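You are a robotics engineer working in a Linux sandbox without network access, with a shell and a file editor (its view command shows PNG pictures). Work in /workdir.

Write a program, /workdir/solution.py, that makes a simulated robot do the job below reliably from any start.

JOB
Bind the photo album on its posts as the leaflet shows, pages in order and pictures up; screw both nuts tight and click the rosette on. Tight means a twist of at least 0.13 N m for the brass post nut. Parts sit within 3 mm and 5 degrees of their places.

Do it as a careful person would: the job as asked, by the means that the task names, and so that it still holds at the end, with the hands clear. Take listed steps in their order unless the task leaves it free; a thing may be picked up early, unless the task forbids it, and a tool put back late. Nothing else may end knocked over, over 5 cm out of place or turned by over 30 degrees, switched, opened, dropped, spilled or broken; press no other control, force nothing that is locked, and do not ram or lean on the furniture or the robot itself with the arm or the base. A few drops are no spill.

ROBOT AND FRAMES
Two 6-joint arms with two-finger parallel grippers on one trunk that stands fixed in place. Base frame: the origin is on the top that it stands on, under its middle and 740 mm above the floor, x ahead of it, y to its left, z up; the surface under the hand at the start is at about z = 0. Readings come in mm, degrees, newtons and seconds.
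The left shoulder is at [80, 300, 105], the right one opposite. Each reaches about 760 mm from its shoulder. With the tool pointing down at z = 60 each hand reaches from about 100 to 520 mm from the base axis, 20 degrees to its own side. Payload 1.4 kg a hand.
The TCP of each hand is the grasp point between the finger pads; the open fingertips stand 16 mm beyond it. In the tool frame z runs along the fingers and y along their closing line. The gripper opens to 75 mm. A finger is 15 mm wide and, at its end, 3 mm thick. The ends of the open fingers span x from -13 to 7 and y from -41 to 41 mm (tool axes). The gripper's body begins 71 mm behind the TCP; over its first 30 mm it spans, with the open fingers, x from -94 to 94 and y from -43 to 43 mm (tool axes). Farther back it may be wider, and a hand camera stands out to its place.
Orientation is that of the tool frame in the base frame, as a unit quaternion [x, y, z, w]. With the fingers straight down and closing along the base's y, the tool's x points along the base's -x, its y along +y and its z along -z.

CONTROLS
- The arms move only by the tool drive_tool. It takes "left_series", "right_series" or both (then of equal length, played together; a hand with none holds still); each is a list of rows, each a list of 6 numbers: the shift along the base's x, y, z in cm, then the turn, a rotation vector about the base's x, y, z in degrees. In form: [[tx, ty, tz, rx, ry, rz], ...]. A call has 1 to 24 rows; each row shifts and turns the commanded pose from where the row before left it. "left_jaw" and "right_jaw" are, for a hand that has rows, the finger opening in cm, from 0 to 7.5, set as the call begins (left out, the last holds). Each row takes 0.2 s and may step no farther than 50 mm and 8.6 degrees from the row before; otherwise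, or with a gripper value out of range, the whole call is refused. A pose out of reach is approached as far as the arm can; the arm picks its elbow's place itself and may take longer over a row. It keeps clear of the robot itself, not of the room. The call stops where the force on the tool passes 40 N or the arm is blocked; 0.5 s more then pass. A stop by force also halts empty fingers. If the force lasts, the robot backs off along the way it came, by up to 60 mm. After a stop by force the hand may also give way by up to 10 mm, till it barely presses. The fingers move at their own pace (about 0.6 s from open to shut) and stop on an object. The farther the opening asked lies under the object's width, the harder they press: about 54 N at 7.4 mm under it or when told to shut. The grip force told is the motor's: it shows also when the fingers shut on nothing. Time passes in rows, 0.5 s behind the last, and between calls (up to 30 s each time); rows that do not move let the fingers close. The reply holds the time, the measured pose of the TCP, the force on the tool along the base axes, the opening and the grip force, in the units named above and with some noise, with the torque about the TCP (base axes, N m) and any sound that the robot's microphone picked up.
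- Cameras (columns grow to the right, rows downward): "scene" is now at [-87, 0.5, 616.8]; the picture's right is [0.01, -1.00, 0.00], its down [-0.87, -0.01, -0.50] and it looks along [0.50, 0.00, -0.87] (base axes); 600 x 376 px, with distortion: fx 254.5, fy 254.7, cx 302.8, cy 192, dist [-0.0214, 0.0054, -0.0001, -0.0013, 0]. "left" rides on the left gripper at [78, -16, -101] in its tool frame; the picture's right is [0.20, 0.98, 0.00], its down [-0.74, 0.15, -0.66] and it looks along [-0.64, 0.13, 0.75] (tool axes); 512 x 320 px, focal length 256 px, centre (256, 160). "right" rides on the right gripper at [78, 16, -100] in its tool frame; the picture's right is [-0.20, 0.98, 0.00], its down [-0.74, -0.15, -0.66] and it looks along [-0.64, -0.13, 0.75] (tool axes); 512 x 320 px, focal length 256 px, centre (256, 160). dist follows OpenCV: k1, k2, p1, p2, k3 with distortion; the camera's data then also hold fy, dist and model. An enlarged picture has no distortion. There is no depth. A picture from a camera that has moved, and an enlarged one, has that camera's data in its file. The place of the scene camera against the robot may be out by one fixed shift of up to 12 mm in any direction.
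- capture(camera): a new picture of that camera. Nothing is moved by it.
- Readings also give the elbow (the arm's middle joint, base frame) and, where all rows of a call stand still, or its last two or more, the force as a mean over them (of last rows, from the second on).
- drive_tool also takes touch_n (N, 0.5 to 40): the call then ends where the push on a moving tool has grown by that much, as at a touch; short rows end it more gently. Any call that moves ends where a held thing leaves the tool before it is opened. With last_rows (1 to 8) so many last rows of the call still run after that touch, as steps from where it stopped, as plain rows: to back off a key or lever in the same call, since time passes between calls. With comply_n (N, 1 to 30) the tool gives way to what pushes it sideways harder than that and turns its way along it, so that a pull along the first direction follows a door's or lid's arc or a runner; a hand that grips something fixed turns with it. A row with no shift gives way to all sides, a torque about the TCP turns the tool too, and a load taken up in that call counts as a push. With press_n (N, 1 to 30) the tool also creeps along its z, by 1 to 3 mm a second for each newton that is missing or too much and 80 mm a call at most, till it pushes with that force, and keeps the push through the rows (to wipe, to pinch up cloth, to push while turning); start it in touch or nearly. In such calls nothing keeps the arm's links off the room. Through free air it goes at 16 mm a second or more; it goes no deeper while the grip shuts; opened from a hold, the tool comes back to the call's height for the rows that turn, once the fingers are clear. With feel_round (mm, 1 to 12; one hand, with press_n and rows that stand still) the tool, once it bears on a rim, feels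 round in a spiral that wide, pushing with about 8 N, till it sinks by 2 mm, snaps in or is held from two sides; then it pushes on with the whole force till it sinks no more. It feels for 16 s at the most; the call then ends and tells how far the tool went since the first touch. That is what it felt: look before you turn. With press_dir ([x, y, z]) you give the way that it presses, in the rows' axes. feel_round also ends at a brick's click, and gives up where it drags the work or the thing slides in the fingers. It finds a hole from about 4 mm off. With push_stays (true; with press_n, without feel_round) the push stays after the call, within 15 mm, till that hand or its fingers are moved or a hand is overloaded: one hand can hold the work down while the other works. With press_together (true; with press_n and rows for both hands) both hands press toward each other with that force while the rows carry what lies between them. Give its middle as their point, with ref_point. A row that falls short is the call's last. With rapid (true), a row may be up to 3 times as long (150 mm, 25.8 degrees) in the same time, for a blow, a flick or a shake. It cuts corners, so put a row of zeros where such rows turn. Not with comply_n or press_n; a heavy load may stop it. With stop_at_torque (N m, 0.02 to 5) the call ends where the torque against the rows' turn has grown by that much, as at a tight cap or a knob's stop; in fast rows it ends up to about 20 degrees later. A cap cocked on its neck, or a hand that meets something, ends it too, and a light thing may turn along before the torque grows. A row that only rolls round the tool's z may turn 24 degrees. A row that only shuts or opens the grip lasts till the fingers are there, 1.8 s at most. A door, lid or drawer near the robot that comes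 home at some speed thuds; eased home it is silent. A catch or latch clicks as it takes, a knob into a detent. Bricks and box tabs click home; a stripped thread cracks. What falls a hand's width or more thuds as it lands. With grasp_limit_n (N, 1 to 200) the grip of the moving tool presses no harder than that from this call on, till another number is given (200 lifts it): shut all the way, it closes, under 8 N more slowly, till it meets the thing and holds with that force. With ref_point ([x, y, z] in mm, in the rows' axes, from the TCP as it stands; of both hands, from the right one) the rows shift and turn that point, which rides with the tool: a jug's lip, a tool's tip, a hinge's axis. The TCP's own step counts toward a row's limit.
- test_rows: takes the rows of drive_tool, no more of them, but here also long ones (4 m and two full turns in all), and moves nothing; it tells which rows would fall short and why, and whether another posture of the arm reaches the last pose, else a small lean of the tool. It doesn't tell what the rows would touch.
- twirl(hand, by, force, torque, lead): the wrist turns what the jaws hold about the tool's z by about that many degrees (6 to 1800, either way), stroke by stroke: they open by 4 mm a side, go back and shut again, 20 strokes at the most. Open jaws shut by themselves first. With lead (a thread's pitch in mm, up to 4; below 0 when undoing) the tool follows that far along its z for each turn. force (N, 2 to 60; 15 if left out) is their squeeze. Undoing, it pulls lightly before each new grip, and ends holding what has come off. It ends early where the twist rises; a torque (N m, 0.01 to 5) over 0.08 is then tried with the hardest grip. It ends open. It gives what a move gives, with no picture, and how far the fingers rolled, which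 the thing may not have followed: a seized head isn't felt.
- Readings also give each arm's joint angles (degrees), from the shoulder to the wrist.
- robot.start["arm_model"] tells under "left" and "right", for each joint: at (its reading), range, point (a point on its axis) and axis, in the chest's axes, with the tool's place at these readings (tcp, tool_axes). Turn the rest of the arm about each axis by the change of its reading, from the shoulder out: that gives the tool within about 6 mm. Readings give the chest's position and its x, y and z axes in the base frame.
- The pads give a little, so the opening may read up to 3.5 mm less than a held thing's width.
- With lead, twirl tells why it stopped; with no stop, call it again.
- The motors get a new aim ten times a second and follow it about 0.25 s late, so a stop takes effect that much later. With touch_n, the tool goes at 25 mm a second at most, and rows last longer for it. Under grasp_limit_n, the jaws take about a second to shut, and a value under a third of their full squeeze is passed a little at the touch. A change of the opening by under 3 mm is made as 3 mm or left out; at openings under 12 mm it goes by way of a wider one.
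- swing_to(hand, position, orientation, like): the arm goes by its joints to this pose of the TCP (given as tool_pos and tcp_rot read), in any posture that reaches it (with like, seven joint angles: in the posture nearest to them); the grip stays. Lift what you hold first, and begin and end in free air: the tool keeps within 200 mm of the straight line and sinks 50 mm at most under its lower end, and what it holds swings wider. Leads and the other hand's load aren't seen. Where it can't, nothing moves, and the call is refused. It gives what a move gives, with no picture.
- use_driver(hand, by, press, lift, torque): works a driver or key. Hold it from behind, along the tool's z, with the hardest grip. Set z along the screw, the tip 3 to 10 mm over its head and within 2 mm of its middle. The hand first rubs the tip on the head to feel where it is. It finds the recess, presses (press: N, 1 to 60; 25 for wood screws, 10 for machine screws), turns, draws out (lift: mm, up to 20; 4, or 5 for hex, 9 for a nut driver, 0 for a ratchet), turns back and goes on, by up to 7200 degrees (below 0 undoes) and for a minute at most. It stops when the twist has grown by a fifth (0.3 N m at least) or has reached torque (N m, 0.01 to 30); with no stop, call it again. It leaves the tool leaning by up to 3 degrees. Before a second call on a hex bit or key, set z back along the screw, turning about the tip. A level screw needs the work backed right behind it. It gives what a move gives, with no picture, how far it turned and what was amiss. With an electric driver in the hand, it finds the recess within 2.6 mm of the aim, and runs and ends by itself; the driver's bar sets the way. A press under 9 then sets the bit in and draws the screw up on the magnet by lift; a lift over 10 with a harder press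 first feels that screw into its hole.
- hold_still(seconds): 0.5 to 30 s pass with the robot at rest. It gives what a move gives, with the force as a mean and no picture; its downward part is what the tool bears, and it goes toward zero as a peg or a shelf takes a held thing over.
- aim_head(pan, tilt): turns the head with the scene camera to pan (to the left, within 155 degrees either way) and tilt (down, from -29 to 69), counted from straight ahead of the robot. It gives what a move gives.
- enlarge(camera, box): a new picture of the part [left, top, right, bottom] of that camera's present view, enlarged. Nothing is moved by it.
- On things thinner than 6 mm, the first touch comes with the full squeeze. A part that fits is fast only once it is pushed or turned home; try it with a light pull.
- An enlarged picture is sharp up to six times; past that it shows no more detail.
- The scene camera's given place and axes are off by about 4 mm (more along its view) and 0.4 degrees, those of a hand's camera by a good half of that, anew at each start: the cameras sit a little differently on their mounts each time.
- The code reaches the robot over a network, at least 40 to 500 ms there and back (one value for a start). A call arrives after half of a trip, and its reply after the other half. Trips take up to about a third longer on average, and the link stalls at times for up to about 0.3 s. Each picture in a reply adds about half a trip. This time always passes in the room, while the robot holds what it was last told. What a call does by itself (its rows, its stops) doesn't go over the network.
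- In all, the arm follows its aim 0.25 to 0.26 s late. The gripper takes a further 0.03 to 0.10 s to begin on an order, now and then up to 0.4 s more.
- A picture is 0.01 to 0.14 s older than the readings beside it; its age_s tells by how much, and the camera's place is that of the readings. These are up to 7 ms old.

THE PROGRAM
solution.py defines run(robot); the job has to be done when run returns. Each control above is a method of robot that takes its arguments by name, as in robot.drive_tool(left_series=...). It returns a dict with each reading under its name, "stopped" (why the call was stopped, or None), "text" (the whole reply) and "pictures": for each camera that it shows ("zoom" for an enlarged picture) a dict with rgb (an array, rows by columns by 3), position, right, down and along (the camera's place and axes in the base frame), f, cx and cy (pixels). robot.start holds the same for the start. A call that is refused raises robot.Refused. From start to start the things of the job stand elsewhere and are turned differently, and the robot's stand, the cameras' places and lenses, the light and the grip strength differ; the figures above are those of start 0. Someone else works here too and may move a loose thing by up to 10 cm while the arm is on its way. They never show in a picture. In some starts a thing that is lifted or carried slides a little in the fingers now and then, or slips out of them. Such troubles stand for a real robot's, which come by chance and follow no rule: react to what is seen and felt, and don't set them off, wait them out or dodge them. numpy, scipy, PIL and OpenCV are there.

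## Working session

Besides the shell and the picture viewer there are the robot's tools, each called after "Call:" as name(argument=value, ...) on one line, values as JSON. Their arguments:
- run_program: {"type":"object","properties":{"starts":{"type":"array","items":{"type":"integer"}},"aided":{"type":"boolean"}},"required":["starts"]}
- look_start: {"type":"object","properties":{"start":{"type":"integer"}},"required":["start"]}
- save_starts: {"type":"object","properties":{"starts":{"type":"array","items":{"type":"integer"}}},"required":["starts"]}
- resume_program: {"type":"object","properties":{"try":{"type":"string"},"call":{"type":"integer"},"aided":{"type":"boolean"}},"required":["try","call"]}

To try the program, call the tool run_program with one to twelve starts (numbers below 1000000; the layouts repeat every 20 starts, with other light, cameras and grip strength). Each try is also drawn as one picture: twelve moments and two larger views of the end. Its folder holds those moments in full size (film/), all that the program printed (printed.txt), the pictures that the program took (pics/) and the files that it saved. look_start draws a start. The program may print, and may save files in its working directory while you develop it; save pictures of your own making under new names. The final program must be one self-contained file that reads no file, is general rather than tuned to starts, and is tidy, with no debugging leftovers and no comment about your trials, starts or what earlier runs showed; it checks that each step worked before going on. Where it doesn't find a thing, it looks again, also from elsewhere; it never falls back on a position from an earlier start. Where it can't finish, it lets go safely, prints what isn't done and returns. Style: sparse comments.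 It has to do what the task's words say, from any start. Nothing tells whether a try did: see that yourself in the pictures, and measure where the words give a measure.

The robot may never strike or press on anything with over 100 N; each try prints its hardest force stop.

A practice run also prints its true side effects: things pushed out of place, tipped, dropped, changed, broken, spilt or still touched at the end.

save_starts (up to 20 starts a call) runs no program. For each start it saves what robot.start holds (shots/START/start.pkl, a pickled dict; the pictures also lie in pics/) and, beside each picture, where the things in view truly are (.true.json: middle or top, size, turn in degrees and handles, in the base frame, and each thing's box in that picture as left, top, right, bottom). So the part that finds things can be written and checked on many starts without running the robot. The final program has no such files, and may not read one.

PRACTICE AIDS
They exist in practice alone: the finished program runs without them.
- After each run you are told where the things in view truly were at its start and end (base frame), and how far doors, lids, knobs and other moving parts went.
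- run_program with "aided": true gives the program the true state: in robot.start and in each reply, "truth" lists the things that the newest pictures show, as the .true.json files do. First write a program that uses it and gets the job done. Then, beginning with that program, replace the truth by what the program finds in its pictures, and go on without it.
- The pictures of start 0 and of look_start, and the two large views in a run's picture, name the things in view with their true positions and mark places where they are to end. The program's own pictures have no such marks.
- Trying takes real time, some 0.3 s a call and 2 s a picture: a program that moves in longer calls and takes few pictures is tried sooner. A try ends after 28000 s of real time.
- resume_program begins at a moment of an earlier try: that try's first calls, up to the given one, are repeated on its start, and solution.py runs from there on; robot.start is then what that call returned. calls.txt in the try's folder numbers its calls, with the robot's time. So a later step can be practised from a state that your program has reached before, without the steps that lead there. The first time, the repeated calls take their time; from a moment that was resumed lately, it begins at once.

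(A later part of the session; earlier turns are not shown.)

```bash
cd /workdir && grep -n "TWIST" src/*.py && cat src/3_arm.py
```

```text
src/3_arm.py:276:        yaw = TWIST[0] * width * np.sin(8 * np.pi * t) / 100


JOINTS = [0, 1, 3, 4, 5, 6]
HAND_SEAT = np.array([4.2, 0, -1.2])
APEX = np.array([[2.0, -39.3, 17.0], [2.0, 39.3, 17.0]])
CAMERA = np.vstack([block((55, 100), (-42, 42), (-85, -135)), block((-10,), (-20, 20), (-110, -150))])
FLANKS = (block((-96, -60), (-43, 43), (-51, -101)),
          np.vstack([block((55,), (-42, 42), (-85, -135)), block((98,), (-42, 42), (-106, -135))]))
TIP = block((-7, 3.5), (0,), (16.5,))
TUCKED = np.radians([0, -15, 112, 66, 90, 0])
HOVER, CRAMPED = 98.0, 145.0


def hover(T):
    return shift(z=HOVER - T[2, 3]) @ T


def fingertips(gap):
    return np.vstack([TIP + (0, y, 0) for y in (-gap / 2, gap / 2)])


def gripper(gap):
    """Convex pieces of a hand, in its tool frame."""
    pieces = []
    for side in (-1, 1):
        h = gap / 2
        knee = np.vstack([block((-30, 5), (h,), (-10,)), block((-28, 3), (h + 9,), (-10,))])
        tip = block((-7, 4), (h, h + 3), (17,))
        root = np.vstack([block((-60, 8), (h,), (-62,)), block((-60,), (h,), (-37,)),
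                          block((-60, 3), (h + 29,), (-62, -48))])
        pieces += [np.vstack([knee, tip]) * [1, side, 1], np.vstack([knee, root]) * [1, side, 1]]
    return pieces + [block((-80, 12), (-50, 50), (-56, -95)), block((-80, -9), (-36, 36), (-95, -190))]


@lru_cache
def skin(gap):
    """Points all over a hand with its camera."""
    t = np.linspace(0, 1, 9)[:, None, None, None]
    points = [(piece[:, None] * t + piece * (1 - t)).reshape(-1, 3) for piece in gripper(gap) + list(FLANKS)]
    return np.unique(np.vstack(points).round(1), axis=0)


class Arm:
    """One arm, with a model of how its true pose differs from its readings, learnt from its camera.

    The error terms are: joint offsets (6), sag under gravity (6), the place of the arm's foot (6),
    the camera's seat on the hand (6) and the hand's seat on the wrist (3).
    """

    def __init__(self, robot, side):
        self.robot, self.side, self.sign = robot, side, 1 if side == 'left' else -1
        model, chest = robot.start['arm_model'][side], np.array(robot.start['chest position'])
        self.zero, self.limits = np.radians(model['at'])[JOINTS], np.radians(model['range'])[JOINTS]
        self.pivots, self.axes = np.array(model['point'])[JOINTS] + chest, unit(np.array(model['axis'])[JOINTS])
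        self.home = pose(model['tcp'] + chest, Rotation.from_matrix(np.array(model['tool_axes']).T).as_matrix())
        self.errors = np.r_[np.zeros(18), -HAND_SEAT, np.zeros(3), HAND_SEAT]
        self.doubt = np.diag(np.r_[np.radians([2.5] * 6 + [0, 0.1, 0.1, 0.4, 0.8, 0]), [6, 6, 3], np.radians([0.3] * 3),
                                   [2.8, 2.2, 2.8], np.radians([0.25] * 3), [1.5] * 3] ** 2)
        self.take(robot.start)
        picture = robot.start['pictures'][side]
        self.mount = inv(self.reading) @ picture_pose(picture)
        self.lens = picture['f'], np.array([picture['cx'], picture['cy']]), np.array(picture['rgb'].shape[1::-1])
        self.cast, self.fix, self.origin, self.views = np.zeros(2), np.eye(4), np.zeros(3), 0
        self.load = self.source = None

    def take(self, reply):
        side = self.side
        self.reading = pose(reply[side + '_tool_pos'], Rotation.from_quat(reply[side + '_tcp_rot']).as_matrix())
        self.q = np.radians(reply[side + '_joint angles'])[JOINTS]
        self.gap, self.force = reply[side + '_finger_gap'], np.array(reply[side + '_force'])
        self.twist = reply[side + '_torque'][2]  #dbg
        return reply

    def chain(self, q):
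        T, pivots, axes = np.eye(4), np.zeros((6, 3)), np.zeros((6, 3))
        for i in range(6):
            pivots[i], axes[i] = carry(T, self.pivots[i]), T[:3, :3] @ self.axes[i]
            R = turn(self.axes[i] * (q[i] - self.zero[i]))
            T = T @ pose(self.pivots[i] - R @ self.pivots[i], R)
        return T @ self.home, pivots, axes

    def warp(self, q, errors=None):
        """What has to be put before a read pose to give the true one."""
        errors = self.errors if errors is None else errors
        T, pivots, axes = self.chain(q)
        centres = np.vstack([(pivots[1:4] + pivots[2:5]) / 2, pivots[5], (2 * pivots[5] + T[:3, 3]) / 3])
        weights = np.array([0.015, 0.010, 0.0045, 0.004, 0.009])
        torque = np.array([(np.cross(UP, centres - pivots[i]) @ axes[i] * weights)[max(i - 1, 0):].sum()
                           for i in range(6)])
        bent = self.chain(q + errors[:6] + errors[6:12] * (torque - [0, 8.5, 5.8, 0, 0, 0]))[0]
        foot = shift(*self.pivots[0])
        return nudge(foot, errors[12:18]) @ inv(foot) @ bent @ shift(*errors[24:27]) @ inv(T)

    def seat(self, errors=None):
        return nudge(self.mount, (self.errors if errors is None else errors)[18:24])

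    @property
    def T(self):
        return self.fix @ self.warp(self.q) @ self.reading

    def learn(self, residual, noise):
        """Kalman update of the error terms from a function that gives what a measurement misses by."""
        r = residual(self.errors)
        J = np.array([(r - residual(self.errors + 1e-4 * e)) / 1e-4 for e in np.eye(len(self.errors))]).T
        gain = self.doubt @ J.T @ np.linalg.inv(J @ self.doubt @ J.T + noise)
        self.errors = self.errors + gain @ r
        self.doubt = self.doubt - gain @ J @ self.doubt
        self.origin = (self.warp(self.zero) @ self.home - self.home)[:3, 3]

    def learn_camera(self, T, cov):
        DBG.log('cam', self.side, 'miss', between(self.warp(self.q) @ self.reading, T @ inv(self.seat())) * [1, 1, 1, 57.3, 57.3, 57.3], 'sd', np.sqrt(np.diag(cov))[:3])  #dbg
        self.learn(lambda e: between(self.warp(self.q, e) @ self.reading @ self.seat(e), T), cov + spread(0.8, 0.2))
        self.fix = T @ inv(self.warp(self.q) @ self.reading @ self.seat())
        self.views += 1

    def learn_fingers(self, views):
        """Finds the open fingertips, which stay put while the background changes, and so the camera's seat."""
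        f, centre, _ = self.lens
        light = cv2.resize(np.mean([v.rgb.mean(2) for v in views], 0), None, fx=4, fy=4, interpolation=cv2.INTER_CUBIC)

        def expected(errors):
            q = carry(inv(self.seat(errors)), APEX)
            return q[:, :2] / q[:, 2:] * f + centre

        tips = []
        for u, v in (expected(self.errors) * 4).astype(int):
            patch = light[v - 64:v + 80, u - 64:u + 64]
            dark, bright = np.percentile(patch[-30:], 8), np.median(patch[:30])
            count, labels = cv2.connectedComponents((patch < 0.55 * dark + 0.45 * bright).astype(np.uint8))
            rows, columns = np.nonzero(labels == 1 + np.bincount(labels[-1], minlength=count + 1)[1:].argmax())
            if bright < 1.3 * dark or len(rows) < 500 or rows.min() < 4:
                return False
            tips.append([(u - 63.5 + columns[rows < rows.min() + 10].mean()) / 4, (v - 64 + rows.min()) / 4])
        miss = np.array(tips) - expected(self.errors)
        DBG.log('fingers', self.side, miss.ravel())  #dbg
        if (np.abs(miss[0] - miss[1]) > (12, 4)).any():
            return False
        self.learn(lambda e: (tips - expected(e)).ravel(), np.eye(4) * 0.5 ** 2)
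        return True

    def joints(self, T, q):
        """The joint angles near q that give a pose by the arm's plain geometry, or None."""
        for _ in range(30):
            at, pivots, axes = self.chain(q)
            miss = between(at, T) * [1, 1, 1, 200, 200, 200]
            if np.abs(miss).max() < 0.01:
                return q
            J = np.vstack([np.cross(axes, at[:3, 3] - pivots).T, 200 * axes.T])
            d = np.linalg.solve(J.T @ J + 20 * np.eye(6), J.T @ miss)
            q = np.clip(q + d * min(1, 0.5 / np.abs(d).max()), self.limits[:, 0] - 0.3, self.limits[:, 1] + 0.3)
        return None

    def solve(self, T, seed=None):
        """Joint readings that put the tool truly at T, or None."""
        q = np.radians([self.bearing(T[:3, 3]) * self.axes[0, 2], 15, 100, 60, 90, 0]) if seed is None else seed
        for _ in range(2):
            q = None if q is None else self.joints(inv(self.warp(q)) @ T, q)
        return q

    def bearing(self, point):
        x, y, _ = point - self.pivots[0]
        return np.degrees(np.arctan2(y, x))

    def span(self, point):
        return np.linalg.norm((point - self.pivots[0])[:2])

    def room(self, q):
        """Degrees left to a stretched elbow or a joint limit: of the readings, or the hard one just beyond it."""
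        def margin(q, beyond):
            if q is None:
                return -90.0
            return np.degrees(min(np.r_[q - self.limits[:, 0], self.limits[:, 1] - q].min() + beyond, (q[2] - 0.3) / 2))

        room = margin(q, 0)
        if room < 0:
            return room
        return min(room, margin(self.joints(shift(*-self.origin) @ self.warp(q) @ self.chain(q)[0], q), 0.035))

    def within_reach(self, T):
        """The pose, drawn in toward the arm's foot as far as that is needed."""
        inward = unit((self.pivots[0] - T[:3, 3]) * [1, 1, 0])
        for mm in range(0, 100, 8):
            if self.room(self.solve(shift(*inward * mm) @ T)) > 2.5:
                return shift(*inward * mm) @ T
        return T

    def above(self, T):
        """A pose to hover at over another: within reach, and clear of the arm's own foot."""
        away = unit((T[:3, 3] - self.pivots[0]) * [1, 1, 0])
        return self.within_reach(shift(*away * max(0, CRAMPED - self.span(T[:3, 3]))) @ hover(T))

    def rows(self, poses):
        steps = [between(a, b) for a, b in zip([self.reading] + poses[:-1], poses)]
        return [[float(v) for v in np.r_[d[:3] / 10, np.degrees(d[3:])]] for d in steps]

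    def drive(self, rows, jaw=None, **options):
        if jaw is not None:
            options[self.side + '_jaw'] = float(np.clip(jaw, 0, 75)) / 10
            self.load = None
        for i in range(0, len(rows), 24):
            reply = self.take(self.robot.drive_tool(**{self.side + '_series': rows[i:i + 24]}, **options))
            DBG.reply(self, reply)  #dbg
            if self.load and self.gap < 6:
                lost, self.load = self.load, None
                raise Trouble(f'the {lost.kind} part slipped out of the fingers')
            if reply['stopped'] or 'out of reach' in reply['text']:
                break
        return reply

    def reach(self, readings, jaw=None, **options):
        """Drives through read poses. If something holds the hand up, the command is taken back to where it got."""
        reply = self.drive(self.rows(readings), jaw, **options)
        mm, degrees = apart(self.reading, readings[-1])
        if mm > 7 or degrees > 2.5: DBG.log('short', self.side, mm, degrees, self.force)  #dbg
        if (mm > 16 or degrees > 5) and not reply['stopped'] and 'out of reach' not in reply['text']:
            self.slide(between(readings[-1], self.reading))
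            raise Trouble(f'the {self.side} hand is held up')
        return reply

    def rest(self):
        return self.take(self.robot.hold_still(seconds=0.5))

    def jaw(self, opening, **options):
        return self.drive([[0.0] * 6] * 2, opening, **options)

    def grip(self, thing, *widths):
        """Eases the tips off what they press on, shuts them and tells by the opening whether they have the part."""
        for _ in range(4):
            if self.force[2] > 9:
                self.slide(np.r_[0, 0, 1.5, 0, 0, 0])
        self.jaw(0, grasp_limit_n=40)
        DBG.log('gripped', thing.kind, self.gap, self.force)  #dbg
        if min(widths) - 4 < self.gap + 1 < max(widths) + 4:
            self.load, self.source = thing, self.T
        return self.load is thing

    def release(self):
        self.jaw(self.gap + 16)

    def rise(self):
        self.fix = np.eye(4)
        if self.T[2, 3] < HOVER / 2:
            self.slide(np.r_[0, 0, 20, 0, 0, 0], pace=10)
        if self.T[2, 3] < HOVER - 5:
            self.move(self.above(self.T))

    def set_down(self, T):
        """Lowers what the fingers hold to a tool pose, or till it touches, and leaves it there."""
        self.move(shift(z=14) @ T, pace=20)
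        self.move(shift(z=6) @ T, pace=4)
        self.slide(np.r_[0, 0, T[2, 3] - 1.5 - self.T[2, 3], 0, 0, 0], pace=2, touch_n=10)
        DBG.log('set down', between(T, self.T) * DEG, self.force)  #dbg
        self.release()
        self.rest()
        self.rise()

    def put_back(self):
        self.travel(self.above(self.source))
        self.set_down(shift(z=1) @ self.source)

    def follow(self, way, jaw=None, **options):
        """Moves the command through a series of shifts and turns (base axes), each counted from where it stands."""
        back = self.warp(self.q)[:3, :3].T
        steps = np.diff(np.vstack([way, way[-1], way[-1]]), axis=0, prepend=0)
        return self.drive(np.c_[steps[:, :3] @ back.T / 10, np.degrees(steps[:, 3:] @ back.T)].tolist(), jaw, **options)

    def slide(self, d, pace=15.0, jaw=None, **options):
        n = int(max(1, np.ceil(np.linalg.norm(d[:3]) / pace), np.ceil(np.degrees(np.linalg.norm(d[3:])) / 6)))
        return self.follow(np.outer(np.arange(1, n + 1) / n, d), jaw, **options)

    def sway(self, d, width, phase):
        """Like `slide`, but the last millimetres down are slow and the hand swings through its line to all sides."""
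        t = np.arange(1, 23) / 22
        quick, angle = np.minimum(1, 5 * t), 1.5 * np.pi * t + phase
        swing = width * np.sin(11 * np.pi * t)
        yaw = TWIST[0] * width * np.sin(8 * np.pi * t) / 100
        detour = np.c_[swing * np.cos(angle), swing * np.sin(angle), 6.5 * (quick - t), 0 * t, 0 * t, yaw]
        return self.follow(np.outer(quick, d) + detour)

    def move(self, T, pace=15.0, jaw=None, within=None, **options):
        """Takes the tool straight to a true pose; with `within`, corrects till it rests that near."""
        for _ in range(1 if within is None else 4):
            goal = inv(self.fix) @ T
            q = self.solve(goal, self.q)
            if q is None:
                raise Trouble('a pose is out of reach')
            d = between(self.reading, inv(self.warp(q)) @ goal)
            n = int(max(1, np.ceil(np.linalg.norm(d[:3]) / pace), np.ceil(np.degrees(np.linalg.norm(d[3:])) / 6)))
            reply = self.reach([nudge(self.reading, d * min(1, (i + 1) / n)) for i in range(n + 1)], jaw, **options)
            mm, degrees = apart(self.T, T)
            if reply['stopped'] or within is None or (mm < within and degrees < within) or self.force[2] > 12:
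                break
        return reply

    def trace(self, poses, jaw=None, catch_up=True, **options):
        """Takes the tool through true poses; without `catch_up` only by their steps, as suits a hand that is held."""
        q, readings = self.q, []
        for T in poses:
            q = self.solve(inv(self.fix) @ T, q)
            if q is None:
                raise Trouble('a pose is out of reach')
            readings.append(inv(self.warp(q)) @ inv(self.fix) @ T)
        rows = np.array(self.rows(readings))
        return self.drive((rows[1:] + catch_up * rows[0] / len(rows[1:])).tolist(), jaw, **options)

    def path(self, q):
        qs = [self.q + (q - self.q) * t for t in np.linspace(0, 1, 200)]
        poses = [self.chain(k)[0] for k in qs]
        cost = np.cumsum([0] + [max(mm / 38, degrees / 7) for mm, degrees in map(apart, poses[:-1], poses[1:])])
        n = int(np.ceil(cost[-1])) + 1
        marks = np.r_[0.5, np.ones(n - 2), 0.5].cumsum() / (n - 1) if n > 2 else np.arange(1, n + 1) / n
        low = min(poses[0][2, 3], poses[-1][2, 3])
        shares = np.interp(marks * cost[-1], cost, np.linspace(0, 1, 200))
        poses = [self.chain(self.q + (q - self.q) * t)[0] for t in shares]
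        return [shift(z=max(0, low - T[2, 3])) @ T for T in poses]

    def allows(self, poses):
        """Asks the robot whether the tool gets to the first pose and on through the others without meeting it."""
        qs = [self.solve(T) for T in poses]
        if any(q is None for q in qs):
            return False
        way = self.path(qs[0])
        way = way[::-1][::len(way) // 12 + 1][::-1] + [self.chain(q)[0] for q in qs[1:]]
        try:
            return 'fall short' not in self.robot.test_rows(**{self.side + '_series': self.rows(way)})['text']
        except self.robot.Refused:
            return False

    def sweep(self, q, jaw=None):
        """Takes the joints evenly to these readings."""
        self.fix = np.eye(4)
        for _ in range(3):
            reply = self.reach(self.path(q), jaw)
            if reply['stopped']:
                raise Trouble(f'the {self.side} arm was stopped on its way: {reply["stopped"]}')
            if apart(self.reading, self.chain(q)[0])[0] < 15 and np.abs(self.q - q).max() < 0.1:
                return
        raise Trouble(f'the {self.side} arm does not get where it should')

    def travel(self, T, jaw=None):
        q = self.solve(T)
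        if self.room(q) < 0:
            raise Trouble('a pose is out of reach')
        if (self.outward() > 40 and self.outward(q) < 30) or (self.load and not self.allows([T])):
            self.park(20)
        self.sweep(q, jaw)

    def outward(self, q=None):
        return np.degrees((self.q if q is None else q)[0]) * self.axes[0, 2] * self.sign

    def park(self, degrees=20):
        """Folds the arm over its foot, turned outward."""
        q = TUCKED.copy()
        q[0] = np.radians(degrees) * self.axes[0, 2] * self.sign
        if np.abs(self.q - q).max() < 0.05:
            return
        if np.abs(self.q - q)[1:3].max() > 0.3 and degrees > self.outward() + 25:
            self.sweep(np.r_[self.q[0] + (q[0] - self.q[0]) * 0.2, q[1:]])
        self.sweep(q)

    def look(self, points=None, most=4.0):
        """A view from this hand's camera, enlarged on the points if there are any."""
        if points is None:
            picture = self.robot.capture(camera=self.side)['pictures'][self.side]
        else:
            box = frame(self.T @ self.seat(), *self.lens, points, most)
            picture = self.robot.enlarge(camera=self.side, box=box)['pictures']['zoom']
        self.reading = picture_pose(picture) @ inv(self.mount)
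        view = View(picture, Thing('camera', self.T @ self.seat()), self.cast)
        self.mask(view, 2 if points is None else 4)
        return view

    def mask(self, view, margin=4):
        T = self.T
        foreign = np.linalg.norm(view.camera.p - carry(T, self.mount[:3, 3])) > 40
        for piece in gripper(self.gap) + [CAMERA] * int(foreign):
            view.hide(carry(T, piece), margin)

    def aimed(self, point, azimuth, elevation, distance):
        """The tool pose whose camera looks at a point from that side."""
        seat = self.seat()
        x, _, z = seat[:3, 2]
        tilt = np.degrees(np.arcsin(min(1, np.sin(np.radians(elevation)) / np.hypot(x, z))) - np.arctan2(z, -x))
        axis = (pointing(0, tilt) @ seat)[:3, 2]
        T = pointing(azimuth + 180 - np.degrees(np.arctan2(axis[1], axis[0])), tilt)
        return shift(*(point - carry(T @ seat, (0, 0, distance)))) @ T
```

```bash
cd /workdir && cat build.py && diff -r /tmp/src_bak15 src | head -150
```

```text
import sys,glob,re
final='final' in sys.argv
src=''.join(open(f).read() for f in sorted(glob.glob('/workdir/src/[0-9]_*.py')))
if final:
    src=''.join(l for l in src.splitlines(True) if '#dbg' not in l)
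else:
    res=[a for a in sys.argv[1:] if ':' in a]
    for a in sys.argv[1:]:
        if a.endswith('.py'): src+='\n\n'+open(a).read()
    src+='\nRESUME = %r\n'%((f"/workdir/runs/{res[0].split(':')[0]}",int(res[0].split(':')[1])) if res else None,)
    src+=open('/workdir/src/dev.py').read()
open('/workdir/solution.py','w').write(src)
compile(src,'solution.py','exec')
diff -r /tmp/src_bak15/3_arm.py src/3_arm.py
276c276,277
<         detour = np.c_[swing * np.cos(angle), swing * np.sin(angle), 6.5 * (quick - t), np.zeros((22, 3))]
---
>         yaw = TWIST[0] * width * np.sin(8 * np.pi * t) / 100
>         detour = np.c_[swing * np.cos(angle), swing * np.sin(angle), 6.5 * (quick - t), 0 * t, 0 * t, yaw]
diff -r /tmp/src_bak15/5_flat.py src/5_flat.py
162c162
<         """Measures the held part with both watching cameras, and corrects the hand's pose by it."""
---
>         """Measures the held part with both watching cameras. A shift is put down to the arm, a turn to the grip."""
170c170,171
<                 arm.fix = thing.T @ inv(arm.T @ self.hold) @ arm.fix
---
>                 arm.fix = shift(*between(arm.T @ self.hold, thing.T)[:3]) @ arm.fix
>                 self.hold = inv(arm.T) @ thing.T
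191c192
<             lag = 0 if aim is None or z.min() > POST_TOP + 0.5 else z.mean() - aim
---
>             lag = 0 if aim is None or z.min() > POST_TOP + 0.5 else max(z.mean(), z.max() - 1) - aim
208c209
<                 height = z.mean() if on else POST_TOP + (6 if off > 2 or z.max() > POST_TOP + 10 else 2.5)
---
>                 height = z.max() if on else POST_TOP + (6 if off > 2 or z.max() > POST_TOP + 10 else 2.5)
```

```bash
cd /workdir && grep -n "sway" src/*.py && cat src/6_round.py
```

```text
src/3_arm.py:271:    def sway(self, d, width, phase):
src/5_flat.py:184:        It sways past the shoulders under the threads. Where it catches it is lifted a little and centred again."""
src/5_flat.py:197:            aim, gain, sway = None, 0.8, 0
src/5_flat.py:204:                    aim, sway = SHOULDER - 4.5, 2.0
src/5_flat.py:206:                    aim, sway = min(z.mean(), POST_TOP + 1) - 6, 1.5 * (catches > 0)
src/5_flat.py:213:            if sway:
src/5_flat.py:214:                arm.sway(d, sway, catches)
src/7_fit.py:82:        """Lines the held part up over a post or the stud and slides it on that far; where it catches, it sways.
src/7_fit.py:105:                arm.sway(d, 1.8, catches)


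GRIP_TILTS, DROP_TILTS = (0, -12, 12, -22, 22, -30, 30, -40, -48), np.arange(-56, 41, 2)
Way = namedtuple('Way', 'cost arm angles rise skew after rights')


class Handler(Stacker):
    """Finds the nuts and the rosette, and regrips them on the mat till they sit upright in the fingers."""

    def ground(self, point, radius):
        """How high the ground stands on three rings round a point, the innermost first."""
        rings = point + lathe([(4, 0), (0.65 * radius, 0), (radius, 0)], n=12)
        return self.heights(*self.rounds)[tuple(self.cells(rings).T)].reshape(3, 12)

    def leans(self, kind, point):
        """The angles that a round part can rest at: any at the mat's edge or next to something, else only a few."""
        if np.ptp(self.ground(point, 14)) > 1:
            return range(20, 170, 14)
        return (48, 90) if kind == 'nut' else (90,)

    def lies_free(self, thing):
        """Whether a round part lies on the mat or the table with nothing under its rim that could tip it."""
        ground = self.ground(middle(thing), RADIUS[thing.kind])
        return ground.max() < min(ground[0].min(), MAT) + 1

    def screen(self, view, point=None):
        """Hides the album and the flat parts in a view; with a point, only those that may stand before it."""
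        for thing in self.loose + self.stack + self.fitted:
            if point is None or (np.linalg.norm(thing.p - view.camera.p) < np.linalg.norm(point - view.camera.p)
                                 and thing.points()[:, 2].max() > point[2] - 3):
                view.hide(thing.points(), 1)
        return view

    def note_rounds(self, view, kinds, closer, z=14.0):
        """Adds the round parts that show in a view at about that height; `closer` gives an enlarged view of a point."""
        corners = carry(self.board, block((-340, 200), (-300, 300), (0,)))
        for kind in kinds:
            for point in spot_round(view, kind, *list(zip(corners.min(0), corners.max(0)))[:2], z):
                x, y, _ = carry(inv(self.board), point)
                new = all(np.linalg.norm((middle(t) - point)[:2]) > 16 for t in self.rounds + self.fitted)
                if x < BOARD[0][1] and abs(y) < 300 and new:
                    near = self.screen(closer(point + block(*[(-32, 32)] * 3)), point)
                    thing = read_round(kind, [near], point, self.leans(kind, point))
                    if thing is not None:
                        thing.views = [near]
                        self.rounds.append(self.grounded(thing, near))

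    def grounded(self, thing, view):
        """Slides a part along the line of sight till it rests on the album, the mat or the table."""
        floor = MAT if self.inside_mat(middle(thing)) > (-5 if lean(thing.T) % 180 < 5 else 8) else TABLE
        if self.stack and middle(thing)[2] > 40:
            floor = MAT + self.seat_height()
        ray = middle(thing) - view.camera.p
        low = carry(thing.T, lathe([(RADIUS[thing.kind], 0)]))[:, 2].min() if thing.kind == 'rosette' else np.inf
        thing.T = shift(*ray * (floor - min(low, thing.points()[:, 2].min())) / ray[2]) @ thing.T
        return thing

    def lacking(self):
        have = [t.kind for t in self.rounds + self.fitted]
        return [kind for kind, count in (('nut', 2), ('rosette', 1)) if have.count(kind) < count]

    def scan(self):
        """Looks for the missing round parts with the scene camera."""
        for xs, ys in ((a, b) for a in ((-340, -60), (-100, 210)) for b in ((-300, 20), (-20, 300))):
            if self.lacking():
                view = self.screen(self.head.look(carry(self.board, block(xs, ys, (14,)))))
                self.note_rounds(view, self.lacking(), self.head.look)
        if self.stack and self.lacking():
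            view = self.head.look(around(self.stack[-1], 25))
            self.note_rounds(view, self.lacking(), self.head.look, MAT + self.seat_height() + 8)

    def search(self, kind):
        """A round part of that kind: a known one, else one found with the arms folded away or by a hand's camera."""
        def known():
            return next((t for t in self.rounds if t.kind == kind), None)

        for degrees in (20, 80):
            if known() is None:
                for arm in self.arms:
                    arm.park(degrees)
                self.scan()
        for arm in sorted(self.arms, key=lambda a: a.span(self.posts.p)):
            poses = [shift(*arm.pivots[0, :2], 150) @ spin(z=arm.sign * a) @ shift(x=230) @ pointing(arm.sign * roll)
                     for a, roll in ((10, 105), (40, -105), (100, -105), (-30, -105))]
            poses += [arm.within_reach(self.board @ shift(x, arm.sign * y, 140) @ pointing(-arm.sign * 45, 0))
                      for x, y in ((30, 0), (40, 160))]
            for T in poses:
                if known() is None and arm.room(arm.solve(T)) > 1:
                    self.other(arm).park()
                    arm.travel(T, 75)
                    self.note_rounds(self.screen(arm.look()), [kind], arm.look)
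        if known() is None:
            raise Trouble(f'no {kind} is to be seen')
        return known()

    def grip_pose(self, thing, yaw, tilt, roll):
        """The tool pose that has the finger pads on a round part's rim, the tips just off the floor."""
        R, w, centre = spin(z=yaw) @ spin(x=roll) @ pointing(0, tilt), min(1, abs(tilt) / 45), middle(thing)
        corner = min(carry(R, TIP), key=lambda c: c[2])
        anchor = carry(R, (-1.5, 0, FINGERTIP)) * (1 - w) + corner * w
        height = max(centre[2] - 6 - w, thing.points()[:, 2].min() + (2.5 if thing.kind == 'nut' else 0.5))
        return shift(*(centre - anchor)[:2], height - corner[2]) @ R

    def righting(self, held):
        """For a part given in the tool's frame: how many grips remain at best, and the tilt to set it down at."""
        ups = np.array([pointing(0, t)[2, :3] for t in DROP_TILTS])
        angle = np.degrees(np.arccos(np.clip(ups @ held.T[:3, 2], -1, 1)))
        free = (ups @ np.vstack(FLANKS).T).min(1) > (ups @ np.vstack([held.points(), TIP]).T).min(1) + 6
        on_edge = np.abs(angle - 90) < (18 if held.kind == 'nut' else 10)
        left = np.select([~free, angle < 24, on_edge, angle > 172],
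                         [9, 1 + angle / 40, 2 + np.abs(angle - 90) / 40, 3], 9)
        return min(zip(left + np.abs(DROP_TILTS) / 400, DROP_TILTS))

    def set_down_pose(self, thing, arm, T, tilt, upright, user):
        """Where on the bare mat an arm that grips a part at T can set it down at a tilt, and go on from there."""
        plan, hand, hold = self.heights(thing), skin(2 * RADIUS[thing.kind] + 16), inv(T) @ thing.T
        choices = []
        for spot in carry(self.board, block((-125, -90), (-100, -50, 0, 50, 100), (MAT,))):
            if plan[tuple(self.cells(spot + lathe([(0, 0), (14, 0), (28, 0)], n=12)).T)].max() > MAT + 1:
                continue
            if user.room(user.solve(shift(*spot[:2], 40) @ pointing(user.bearing(spot)))) < 3:
                continue
            for yaw in range(-120, 121, 30):
                poses = []
                for t in (tilt,) if upright else (tilt, -40, 30):
                    held = Thing(thing.kind, pointing(yaw, t) @ hold)
                    low = min(held.points()[:, 2].min() - 2 * (thing.kind == 'rosette'),
                              carry(pointing(yaw, t), TIP)[:, 2].min() - 1.5)
                    poses.append(shift(*(spot - middle(held))[:2], MAT - low) @ pointing(yaw, t))
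                if min(self.clearance(plan, P, hand) for P in poses) > 0:
                    room = min(arm.room(arm.solve(Q)) for P in poses for Q in (P, hover(P)))
                    choices.append((min(room, 15) + min(arm.span(spot), 300) / 30 - 99 * (room < 2), poses))
        for score, poses in sorted(choices, key=lambda c: -c[0])[:6]:
            if score > 0 and arm.allows([hover(poses[0]), poses[0]] + [Q for P in poses[1:] for Q in (hover(P), P)]):
                return poses[0]
        return None

    def ways(self, thing, user):
        """Grips on a round part, best first. Those not across its rim only serve to get it away from something."""
        axis, plan, hand = thing.T[:3, 2], self.heights(thing), skin(2 * RADIUS[thing.kind] + 16)
        if abs(axis[2]) < 0.99:
            yaws = [(np.degrees(np.arctan2(axis[1], axis[0])) + a, a % 180) for a in range(0, 360, 30)]
        elif thing.kind == 'nut':
            yaws = [(a, 0) for a in range(0, 360, 15)]
        else:
            yaws = [(heading(thing.T) + a, 0) for a in range(15, 360, 30)]
        upright = axis[2] > 0.999 and self.lies_free(thing) and thing.doubts < 2
        cramped, choices = self.nearer(thing).span(thing.p) < CRAMPED, []
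        for (yaw, skew), tilt, roll in product(yaws, GRIP_TILTS, (0, -10, 10) if cramped else (0,)):
            T = self.grip_pose(thing, yaw, tilt, roll)
            rise = max(0, 0.5 - self.clearance(plan, T, hand))
            if rise > (10 if skew else 7 if thing.kind == 'nut' or axis[2] < 0.99 else 5):
                continue
            if skew:
                left, after = 14 + 3 * (skew != 90), tilt
            else:
                left, after = self.righting(Thing(thing.kind, inv(shift(z=rise) @ T) @ thing.T))
            for arm in self.arms:
                room = arm.room(arm.solve(T))
                if room <= 1:
                    continue
                high = arm.above(T)
                room = min(room, arm.room(arm.solve(high)))
                final = upright and arm is user and tilt == roll == 0 and rise < (1.5 if thing.kind == 'nut' else 1)
                cost = (0 if final else left) + rise / 8 + max(0, rise - 3) + abs(tilt) / 150 - min(room, 20) / 50
                cost += self.graze(plan, shift(z=20 + rise) @ T, high, hand)
                if room > 1:
                    choices.append(Way(cost, arm, (yaw, tilt, roll), rise, skew, None if final else after, left < 1.9))
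        return sorted(choices, key=lambda way: way.cost)[:300]

    def plan_round(self, thing, user):
        """The best of those grips that the robot's own body leaves room for, with the pose to set the part down at."""
        ways = self.ways(thing, user)
        for skewed, spare, way in product((False, True), (7, 0), ways):
            if bool(way.skew) != skewed:
                continue
            arm, T = way.arm, shift(z=way.rise) @ self.grip_pose(thing, *way.angles)
            self.other(arm).park()
            inward = unit((arm.pivots[0] - thing.p) * [1, 1, 0] - 60 * UP)
            if arm.allows([arm.above(T), shift(z=25) @ T, T, shift(*spare * inward) @ T]):
                down = None if way.after is None else self.set_down_pose(thing, arm, T, way.after, way.rights, user)
                DBG.log('plan', thing.kind, middle(thing), thing.T[:3, 2], arm.side, way[2:], spare, down is None or (down[:3, 3], heading(down) + 180))  #dbg
                if way.after is None or down is not None:
                    return way, down
        arm = self.nearer(thing)
        self.other(arm).park()
        arm.travel(arm.above(shift(*thing.p) @ pointing(arm.bearing(thing.p) + 90)), 75)
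        self.look_again(arm, thing)
        raise Trouble(f'the {thing.kind} cannot be gripped where it lies')

    def look_again(self, arm, thing):
        """Measures a round part with a hand's camera; false if it lies otherwise than thought, or is gone.
        Where the looks keep disagreeing about its axis, it is taken as it was, to be read again on the bare mat."""
        was, axis = middle(thing), thing.T[:3, 2]
        view = self.screen(arm.look(was + block(*[(-36, 36)] * 3)), was)
        if not view.sees(was + block(*[(-5, 5)] * 3)).any():
            return True
        steep = unit(view.camera.p - was)[2] > 0.5
        spots = spot_round(view, thing.kind, *(was[:2, None] + [-14, 14]), was[2]) if steep else []
        spot = min(spots, key=lambda p: np.linalg.norm(p - was), default=was)
        if np.linalg.norm(spot - was) > 12:
            thing.views = []
        found = read_round(thing.kind, thing.views[-6:] + [view], spot, self.leans(thing.kind, spot))
        if found is None:
            self.rounds.remove(thing)
            return False
        agreement, moved = found.T[:3, 2] @ axis, middle(found) - was
        thing.views, thing.doubts = thing.views + [view], thing.doubts + (agreement < 0.98)
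        keep = agreement < 0.98 and abs(agreement) > 1.5 - 0.2 * thing.doubts
        thing.T = shift(*moved) @ thing.T if keep else found.T
        return (keep or agreement >= 0.98) and np.linalg.norm(moved) < 14

    def holds(self, arm, thing):
        """Checks by the opening and the hand's camera that a round part is in the fingers, and notes where."""
        thing.T = arm.T @ self.hold
        view = arm.look(middle(thing) + block(*[(-30, 30)] * 3))
        fit = Fit([view], [thing], {thing: spread(2, 2)}, (4, 2, 1))
        DBG.log('holds', arm.gap, carry(inv(arm.T), middle(thing)), between(arm.T @ self.hold, thing.T) * DEG, fit.count())  #dbg
        self.hold = inv(arm.T) @ thing.T
        return abs(arm.gap + 1 - 2 * RADIUS[thing.kind]) < 4 and fit.holds(hits=8, share=0.25)

    def fetch(self, kind, user):
        """Ends with a nut or the rosette upright in the fingers of that arm, clear of everything."""
        for _ in range(14):
            thing = self.search(kind)
            way, down = self.plan_round(thing, user)
            arm = way.arm

            def grip():
                return shift(z=way.rise) @ self.grip_pose(thing, *way.angles)

            arm.travel(arm.above(grip()), 75)
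            if way.angles[1] > -25 and not self.look_again(arm, thing):
                continue
            arm.move(shift(z=24) @ grip(), jaw=2 * RADIUS[kind] + 16, pace=20)
            if not self.look_again(arm, thing):
                arm.rise()
                continue
            arm.move(shift(z=8) @ grip(), pace=8)
            arm.move(grip(), pace=4, within=1.0)
            DBG.log('at grip', between(grip(), arm.T) * DEG, arm.force)  #dbg
            self.rounds.remove(thing)
            if not arm.grip(thing, 2 * RADIUS[kind], thickness(kind) if way.skew else 2 * RADIUS[kind]):
                arm.jaw(2 * RADIUS[kind] + 16)
                arm.rise()
                continue
            self.hold = inv(arm.T) @ thing.T
            self.hold = shift(y=-carry(self.hold, (0, 0, 9))[1]) @ self.hold
            arm.slide(np.r_[0, 0, 20, 0, 0, 0], pace=10)
            arm.move(arm.above(arm.T), pace=20)
            if not (way.skew or thing.doubts > 2 or self.holds(arm, thing)):
                arm.put_back()
                continue
            if down is None:
                return thing
            arm.travel(hover(down))
            self.locate(arm, arm.look())
            arm.set_down(down)
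            thing.T = down @ self.hold
            arm.park()
            view = self.head.look(middle(thing) + block((-70, 70), (-70, 70), (0,)))
            self.note_rounds(self.screen(view), [kind], self.head.look)
            self.rounds.sort(key=lambda t: np.linalg.norm(t.p - thing.p))
        raise Trouble(f'the {kind} was not got into the fingers')
```

```bash
cd /workdir && cat src/5_flat.py src/9_run.py
```

```text
class Stacker(Job):
    """Threads the flat parts on the posts. The scene camera and the idle hand's camera guide each one in."""

    def seat_height(self):
        return thickness('back') + sum(thickness(t.kind) for t in self.stack)

    def place(self, kind, z):
        """The pose of a part with its holes on the posts, its underside z above that of the back cover."""
        return self.posts.T @ shift(20.0 * (kind == 'spacer'), 0, z)

    def footing(self, kind):
        """How low the fingertips may go beside the next part: to the back cover's nest, the stack, or a photo."""
        return max(RAILS - MAT, self.seat_height() + 4 * (kind == 'spacer'))

    def grip_across(self, thing, plan, yaw, tilt, roll, offset):
        """A grip across a flat part's width that goes as deep as its surroundings allow: cost, pose on it, opening."""
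        R, width, choices = spin(y=roll) @ pointing(yaw, tilt), 2 * half_width(thing.kind), []
        depth = min(4, SHOULDER - 3 - self.footing(thing.kind)) + abs(roll) * width / 200
        tips = carry(R, TIP)
        G = shift(-tips[:, 0].mean(), offset - tips[:, 1].mean(), -depth - tips[:, 2].min()) @ R
        for spare in (20, 10):
            opening = min(75, width + spare)
            rise = max(0, 0.5 - self.clearance(plan, thing.T @ G, skin(opening)))
            cost = (rise / 2 + 3 * max(0, rise - 5) + 20 / spare
                    + abs(tilt) * (0.1 if tilt < 0 else 0.3) + abs(offset) * 0.15 + abs(roll))
            choices.append((cost, shift(z=min(rise, depth + 1)) @ G, opening))
        return min(choices, key=lambda c: c[0])

    def plan_flat(self, thing):
        """The best grip with which an arm can both take a flat part and thread it, as (arm, pose on it, opening)."""
        album = [self.place(thing.kind, z) for z in (POST_TOP + 16, self.seat_height() + 6)]
        plan, choices = self.heights(thing), []
        offsets = (0, -12, 12, -22, 22) + (() if thing.kind == 'spacer' else (-34, 34, -46, 46))
        ways = block((90, -90), (0, -10, -20, -28, 10, 20), (0, -5, 5), offsets)
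        grips = [self.grip_across(thing, plan, *way) + (way[0],) for way in ways]
        for cost, G, opening, yaw in sorted(grips, key=lambda c: c[0]):
            for arm in self.arms:
                score, room, q = cost + 2 * (yaw * arm.sign > 0) - 0.005 * arm.sign * thing.p[1], 8.0, None
                best = min((c[0] for c in choices), default=np.inf)
                for T in [thing.T, shift(z=24) @ thing.T] + album:
                    if room >= 1 and score - room < best:
                        q = arm.solve(T @ G, q)
                        room = min(room, arm.room(q))
                if room >= 1 and score - room < best:
                    choices.append((score - room, arm, G, opening))
        if not choices:
            raise Trouble(f'the {thing.kind} part cannot be gripped where it lies')
        DBG.log('grips', thing.kind, choices[-1][1].side, choices[-1][0], choices[-1][2][:3, 3], heading(choices[-1][2]), 180 - lean(choices[-1][2]), choices[-1][3])  #dbg
        return choices[-1][1:]

    def lookout(self, arm):
        """A pose from which an arm's camera has the posts in sight from its own side."""
        centre = carry(self.posts.T, (20, 0, POST_TOP - 10))
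        for azimuth, elevation, distance in ((110, 25, 400), (120, 23, 400), (125, 22, 380),
                                             (125, 22, 350), (135, 21, 350), (130, 21, 320)):
            T = arm.aimed(centre, arm.sign * azimuth, elevation, distance)
            if arm.room(arm.solve(T)) > 3:
                return T
        raise Trouble(f'the {arm.side} hand cannot watch the posts')

    def watch(self, arm):
        T = self.lookout(arm)
        if apart(arm.T, T)[0] > 20:
            arm.travel(T, 75)
            arm.rest()
            self.locate(arm, arm.look())
            self.eye = Thing('camera', arm.T @ arm.seat())

    def make_way(self, arm, point):
        """Keeps the idle arm clear of work at a point: at its lookout if that is far enough, else folded away."""
        if np.linalg.norm((self.lookout(arm)[:3, 3] - point)[:2]) > 300:
            self.watch(arm)
        else:
            arm.park()

    def from_side(self, holder, points):
        """A view from the other hand. A resting arm creeps, and a little farther than its motors read."""
        watcher = self.other(holder)
        before = watcher.T @ watcher.seat()
        view = watcher.look(points, 6)
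        self.eye.T = nudge(self.eye.T, 1.2 * between(before, view.camera.T))
        view.camera = self.eye
        holder.mask(view)
        return view

    def stereo(self, holder, points):
        above = self.head.look(points)
        holder.mask(above)
        return [above, self.from_side(holder, points)]

    def sight_posts(self, holder):
        """Ties the watching camera to the scene camera by the album. Hidden tips are told from the top part's holes."""
        watcher = self.other(holder)
        self.eye = Thing('camera', watcher.T @ watcher.seat())
        top = self.stack[-1] if self.stack else self.back
        views = self.stereo(holder, carry(self.posts.T, block((-32, 32), (-80, 80), (top.p[2] - MAT, POST_TOP + 10))))
        for view in views:
            for nut in (t for t in self.fitted + self.rounds if t.kind == 'nut'):
                view.hide(nut.points(), 2)
        things, nested = [top, self.posts], spread((1, 1, 0.005), (0.005, 0.005, 0.5))
        Fit(views, things, {self.eye: spread(3, 0.3), top: spread(1, 0.3), self.posts: nested}, (4, 2))
        fit = Fit(views, things, {self.eye: spread(2, 0.1), top: spread(2, 1), self.posts: nested}, (1.5, 1, 1))
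        DBG.log('posts', self.posts.p, heading(self.posts.T), [fit.count(self.posts, v) for v in views], 'top', between(self.place(top.kind, 0), top.T) * DEG, [fit.count(top, v) for v in views])  #dbg
        if not all(fit.holds(self.posts, view, 12, 0.4) for view in views):
            if not all(fit.holds(top, view, 60, 0.35) for view in views):
                raise Trouble('the album is not in sight')
            lowered = shift(z=self.posts.p[2] - top.p[2]) @ level(top.T)
            self.posts.T = lowered @ inv(self.place(top.kind, 0)) @ self.posts.T

    def refind(self, arm, thing):
        """Measures a loose flat part with the hand's camera, and with the scene camera too if it is off its rails."""
        view = arm.look()
        self.locate(arm, view, thing)
        was = thing.T  #dbg
        if thing.astray:
            above = self.head.look(around(thing, 12))
            arm.mask(above)
            Fit([view, above], [thing], {thing: spread(5, 5)}, (6, 3, 1.5))
        fit = Fit([view], [thing], {thing: spread((3, 3, 1), (0.3, 0.3, 2))}, (6, 3, 1.5, 1))
        DBG.log('refind', thing.kind, between(was, thing.T) * DEG, fit.count(), fit.edges[0].holes)  #dbg
        if not fit.holds(hits=50, share=0.5):
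            raise Trouble(f'the {thing.kind} part has moved')

    def pick(self, thing):
        kind = thing.kind
        for _ in range(1 + thing.astray):
            arm, G, opening = self.plan_flat(thing)
            high = arm.within_reach(shift(z=max(20, MAT + POST_TOP + 16 - thing.p[2])) @ thing.T @ G)
            self.make_way(self.other(arm), thing.p)
            arm.travel(high, opening)
            self.refind(arm, thing)
        arm.move(shift(z=18) @ thing.T @ G)
        self.refind(arm, thing)
        arm.move(thing.T @ G, pace=8, within=1.2)
        DBG.log('at grip', between(thing.T @ G, arm.T) * DEG, arm.force)  #dbg
        if apart(arm.T, thing.T @ G)[0] > 5:
            raise Trouble(f'the fingers do not get round the {kind} part')
        if not arm.grip(thing, 2 * half_width(kind)):
            arm.jaw(opening)
            raise Trouble(f'the grip missed the {kind} part')
        if thing in self.loose:
            self.loose.remove(thing)
            self.berth = thing.T
        self.hold = inv(arm.T) @ thing.T
        arm.source = self.berth @ inv(self.hold)
        arm.slide(np.r_[0, 0, 20, 0, 0, 0], pace=10)
        arm.move(high, pace=20)
        return arm

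    def in_hand(self, arm, thing):
        view = arm.look()
        thing.T = arm.T @ self.hold
        fit = Fit([view], [thing], {thing: spread(3, 3)}, (6, 3, 1.5, 1))
        DBG.log('in hand', between(arm.T @ self.hold, thing.T) * DEG, fit.count(), arm.gap)  #dbg
        if not fit.holds(hits=40, share=0.45):
            raise Trouble(f'the {thing.kind} part is askew in the fingers')
        self.hold = inv(arm.T) @ thing.T

    def track(self, arm, thing, rough):
        """Measures the held part with both watching cameras. A shift is put down to the arm, a turn to the grip."""
        for _ in range(3):
            thing.T = arm.T @ self.hold
            views = self.stereo(arm, around(thing, 8))
            fit = Fit(views, [thing], {thing: spread(3, 2)}, (5, 2.5, 1.2, 1) if rough else (2.5, 1.2, 1))
            DBG.log('   track', between(arm.T @ self.hold, thing.T) * DEG, [fit.count(thing, v) for v in views], 'sd', np.sqrt(np.diag(fit.covariance(thing))) * DEG)  #dbg
            least = (15, 0.12) if rough else (30, 0.4)
            if all(fit.holds(thing, view, *least) for view in views) and fit.holds(hits=70, share=0.33):
                arm.fix = shift(*between(arm.T @ self.hold, thing.T)[:3]) @ arm.fix
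                self.hold = inv(arm.T) @ thing.T
                return
            arm.rest()
            rough = True
        raise Trouble(f'the {thing.kind} part is not seen in the fingers')

    def misses(self, thing):
        """Each hole's place against its post's tip."""
        local = carry(inv(self.posts.T) @ thing.T, np.c_[holes(thing.kind), np.zeros(2)])
        return local - np.c_[POSTS, [POST_TOP] * 2]

    def insert(self, arm, thing):
        """Lines the holes up over the tips and lowers the part in measured steps till the fingers are at the stack.
        It sways past the shoulders under the threads. Where it catches it is lifted a little and centred again."""
        aim, stride, tolerance, catches = None, 99, 0.9, 0
        for _ in range(60):
            self.track(arm, thing, abs(stride) > 8)
            miss = self.misses(thing)
            off, z = np.linalg.norm(miss[:, :2], axis=1).max(), miss[:, 2] + POST_TOP
            tips = carry(inv(self.hold), fingertips(arm.gap))[:, 2].min()
            floor = min(self.footing(thing.kind) + 2 - min(tips, 0), SHOULDER - 4.5)
            lag = 0 if aim is None or z.min() > POST_TOP + 0.5 else max(z.mean(), z.max() - 1) - aim
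            caught, on, past = lag > 2.2, z.max() < POST_TOP - 1.5, z.max() < SHOULDER - (1.8 if catches < 6 else -1)
            DBG.log('miss', miss.ravel(), lean(thing.T), arm.force, 'sent', (aim or 0) - POST_TOP, 'floor', floor - POST_TOP, 'CAUGHT' * int(caught))  #dbg
            if past and (caught or z.mean() <= floor + 2.2):
                return arm.slide(np.r_[0, 0, lag * caught, 0, 0, 0])
            aim, gain, sway = None, 0.8, 0
            if caught:
                catches, stride = catches + 1, lag + 3.5
            elif off < (2 if on else tolerance) and z.max() < POST_TOP + 4.5 and np.ptp(z) < 3:
                if past:
                    aim = max(floor, z.mean() - 15)
                elif z.max() < POST_TOP - 3.8:
                    aim, sway = SHOULDER - 4.5, 2.0
                else:
                    aim, sway = min(z.mean(), POST_TOP + 1) - 6, 1.5 * (catches > 0)
                gain, stride = 0.6, aim - z.mean()
            else:
                height = z.max() if on else POST_TOP + (6 if off > 2 or z.max() > POST_TOP + 10 else 2.5)
                gain, tolerance, stride = 1.0 if off > 2 else 0.8, min(tolerance + 0.1, 1.5), height - z.mean()
            centred = self.place(thing.kind, z.mean()) @ inv(self.hold)
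            d = between(arm.T, centred) * [gain, gain, 1, 0.9, 0.9, gain] + np.r_[0, 0, stride, 0, 0, 0]
            if sway:
                arm.sway(d, sway, catches)
            else:
                arm.slide(d, pace=3 if abs(stride) < 8 else 5)
            if catches > 9:
                break
        raise Trouble(f'the {thing.kind} part does not go on the posts')

    def beside(self, arm, T):
        return arm.within_reach(shift(0, 150 * arm.sign, self.posts.p[2] + POST_TOP + 35 - T[2, 3]) @ T)

    def thread(self, arm, thing):
        ready = self.place(thing.kind, POST_TOP + 16)
        arm.move(self.beside(arm, ready @ inv(self.hold)), pace=30)
        self.watch(self.other(arm))
        self.in_hand(arm, thing)
        self.sight_posts(arm)
        arm.move(ready @ inv(self.hold), pace=25)
        self.insert(arm, thing)
        arm.release()
        arm.slide(np.r_[0, 0, self.posts.p[2] + POST_TOP + 18 - thing.p[2], 0, 0, 0])

    def hanging(self, arm, kind):
        """The next part as both watching cameras see it on the posts, or None."""
        views = self.stereo(arm, carry(self.posts.T, block((-32, 32), (-80, 80), (0, POST_TOP + 10))))
        best, most = None, 0
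        for z in np.arange(self.seat_height(), POST_TOP, 6):
            thing = Thing(kind, self.place(kind, z))
            fit = Fit(views, [thing], {thing: spread((1, 1, 3), (2, 1 if kind == 'spacer' else 4, 0.5))}, (4, 2, 1))
            DBG.log('hanging', z - self.seat_height(), between(self.place(kind, self.seat_height()), thing.T) * DEG, [fit.count(thing, v) for v in views])  #dbg
            fits = fit.holds(thing, views[0], 50, 0.4) and fit.holds(hits=max(110, most), share=0.45)
            if fits and np.abs(self.misses(thing)[:, :2]).max() < 4.5 and views[0].shows(thing):
                best, most = thing, fit.count()[0]
        return best

    def tamp(self, thing):
        """Wipes a part that hangs on the posts to and fro with the shut fingertips, so that it centres and sinks."""
        arm, miss = self.nearer(self.posts), self.misses(thing)
        z = miss[:, 2] + POST_TOP
        self.watch(self.other(arm))
        spot = shift(21.5, np.clip(10 * (z[1] - z[0]), -20, 20), z.max() + thickness(thing.kind) + 5)
        T = self.posts.T @ spot @ pointing(-90 * arm.sign, -10) @ shift(2, 0, -FINGERTIP)
        arm.travel(arm.above(T), 0)
        self.locate(arm, arm.look())
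        arm.move(T, within=1.5)
        toward = unit(-miss.mean(0) * [1, 1, 0])
        way = np.vstack([np.outer([0, 0, 0, 2, 4, 6, 4, 2, 0, -2, -4, -2], toward),
                         np.outer([0, 2, 4, 2, 0, -2, -4, -2, 0], np.cross(UP, toward))])
        arm.follow(np.c_[way, 0 * way], press_n=3, press_dir=[0, 0, -1])
        DBG.log('tamp', between(T, arm.T) * DEG, arm.force)  #dbg
        arm.slide(np.r_[0, 0, 25, 0, 0, 0])
        arm.rise()
        return arm

    def seated(self, arm, kind):
        """Tells whether the next part is on the stack. One that hangs on the posts is pushed down or threaded anew."""
        for attempt in range(5):
            arm.travel(self.beside(arm, self.posts.T @ pointing(-90 * arm.sign)), 75)
            self.watch(self.other(arm))
            thing = self.hanging(arm, kind)
            if thing is None:
                return False
            height = self.misses(thing)[:, 2].max() + POST_TOP
            if height - self.seat_height() < 2.8:
                thing.T = self.place(kind, self.seat_height())
                self.stack.append(thing)
                return True
            if attempt % 2 and height > SHOULDER - 2 and lean(thing.T) < 8:
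                self.placer = arm = self.pick(thing)
                self.thread(arm, thing)
            else:
                self.placer = arm = self.tamp(thing)
        raise Trouble(f'the {kind} part sticks on the posts')

    def next_part(self, kind):
        known = [t for t in self.loose if t.kind == kind]
        if not known:
            raise Trouble(f'no {kind} part is to be seen')
        return min(known, key=lambda t: (not t.astray, t.p[0]))

    def add(self, kind):
        arm = next((arm for arm in self.arms if arm.load), None)
        if arm is None and self.disturbed:
            if self.placer and self.seated(self.placer, kind):
                return
            self.review()
        self.placer = arm = arm or self.pick(self.next_part(kind))
        self.thread(arm, arm.load)
        if not self.seated(arm, kind):
            raise Trouble(f'the {kind} part is not on the posts')


def run(robot):
    job = DBG.load(robot)  #dbg
    if job: return job.work()  #dbg
    Binder(robot).work()
```

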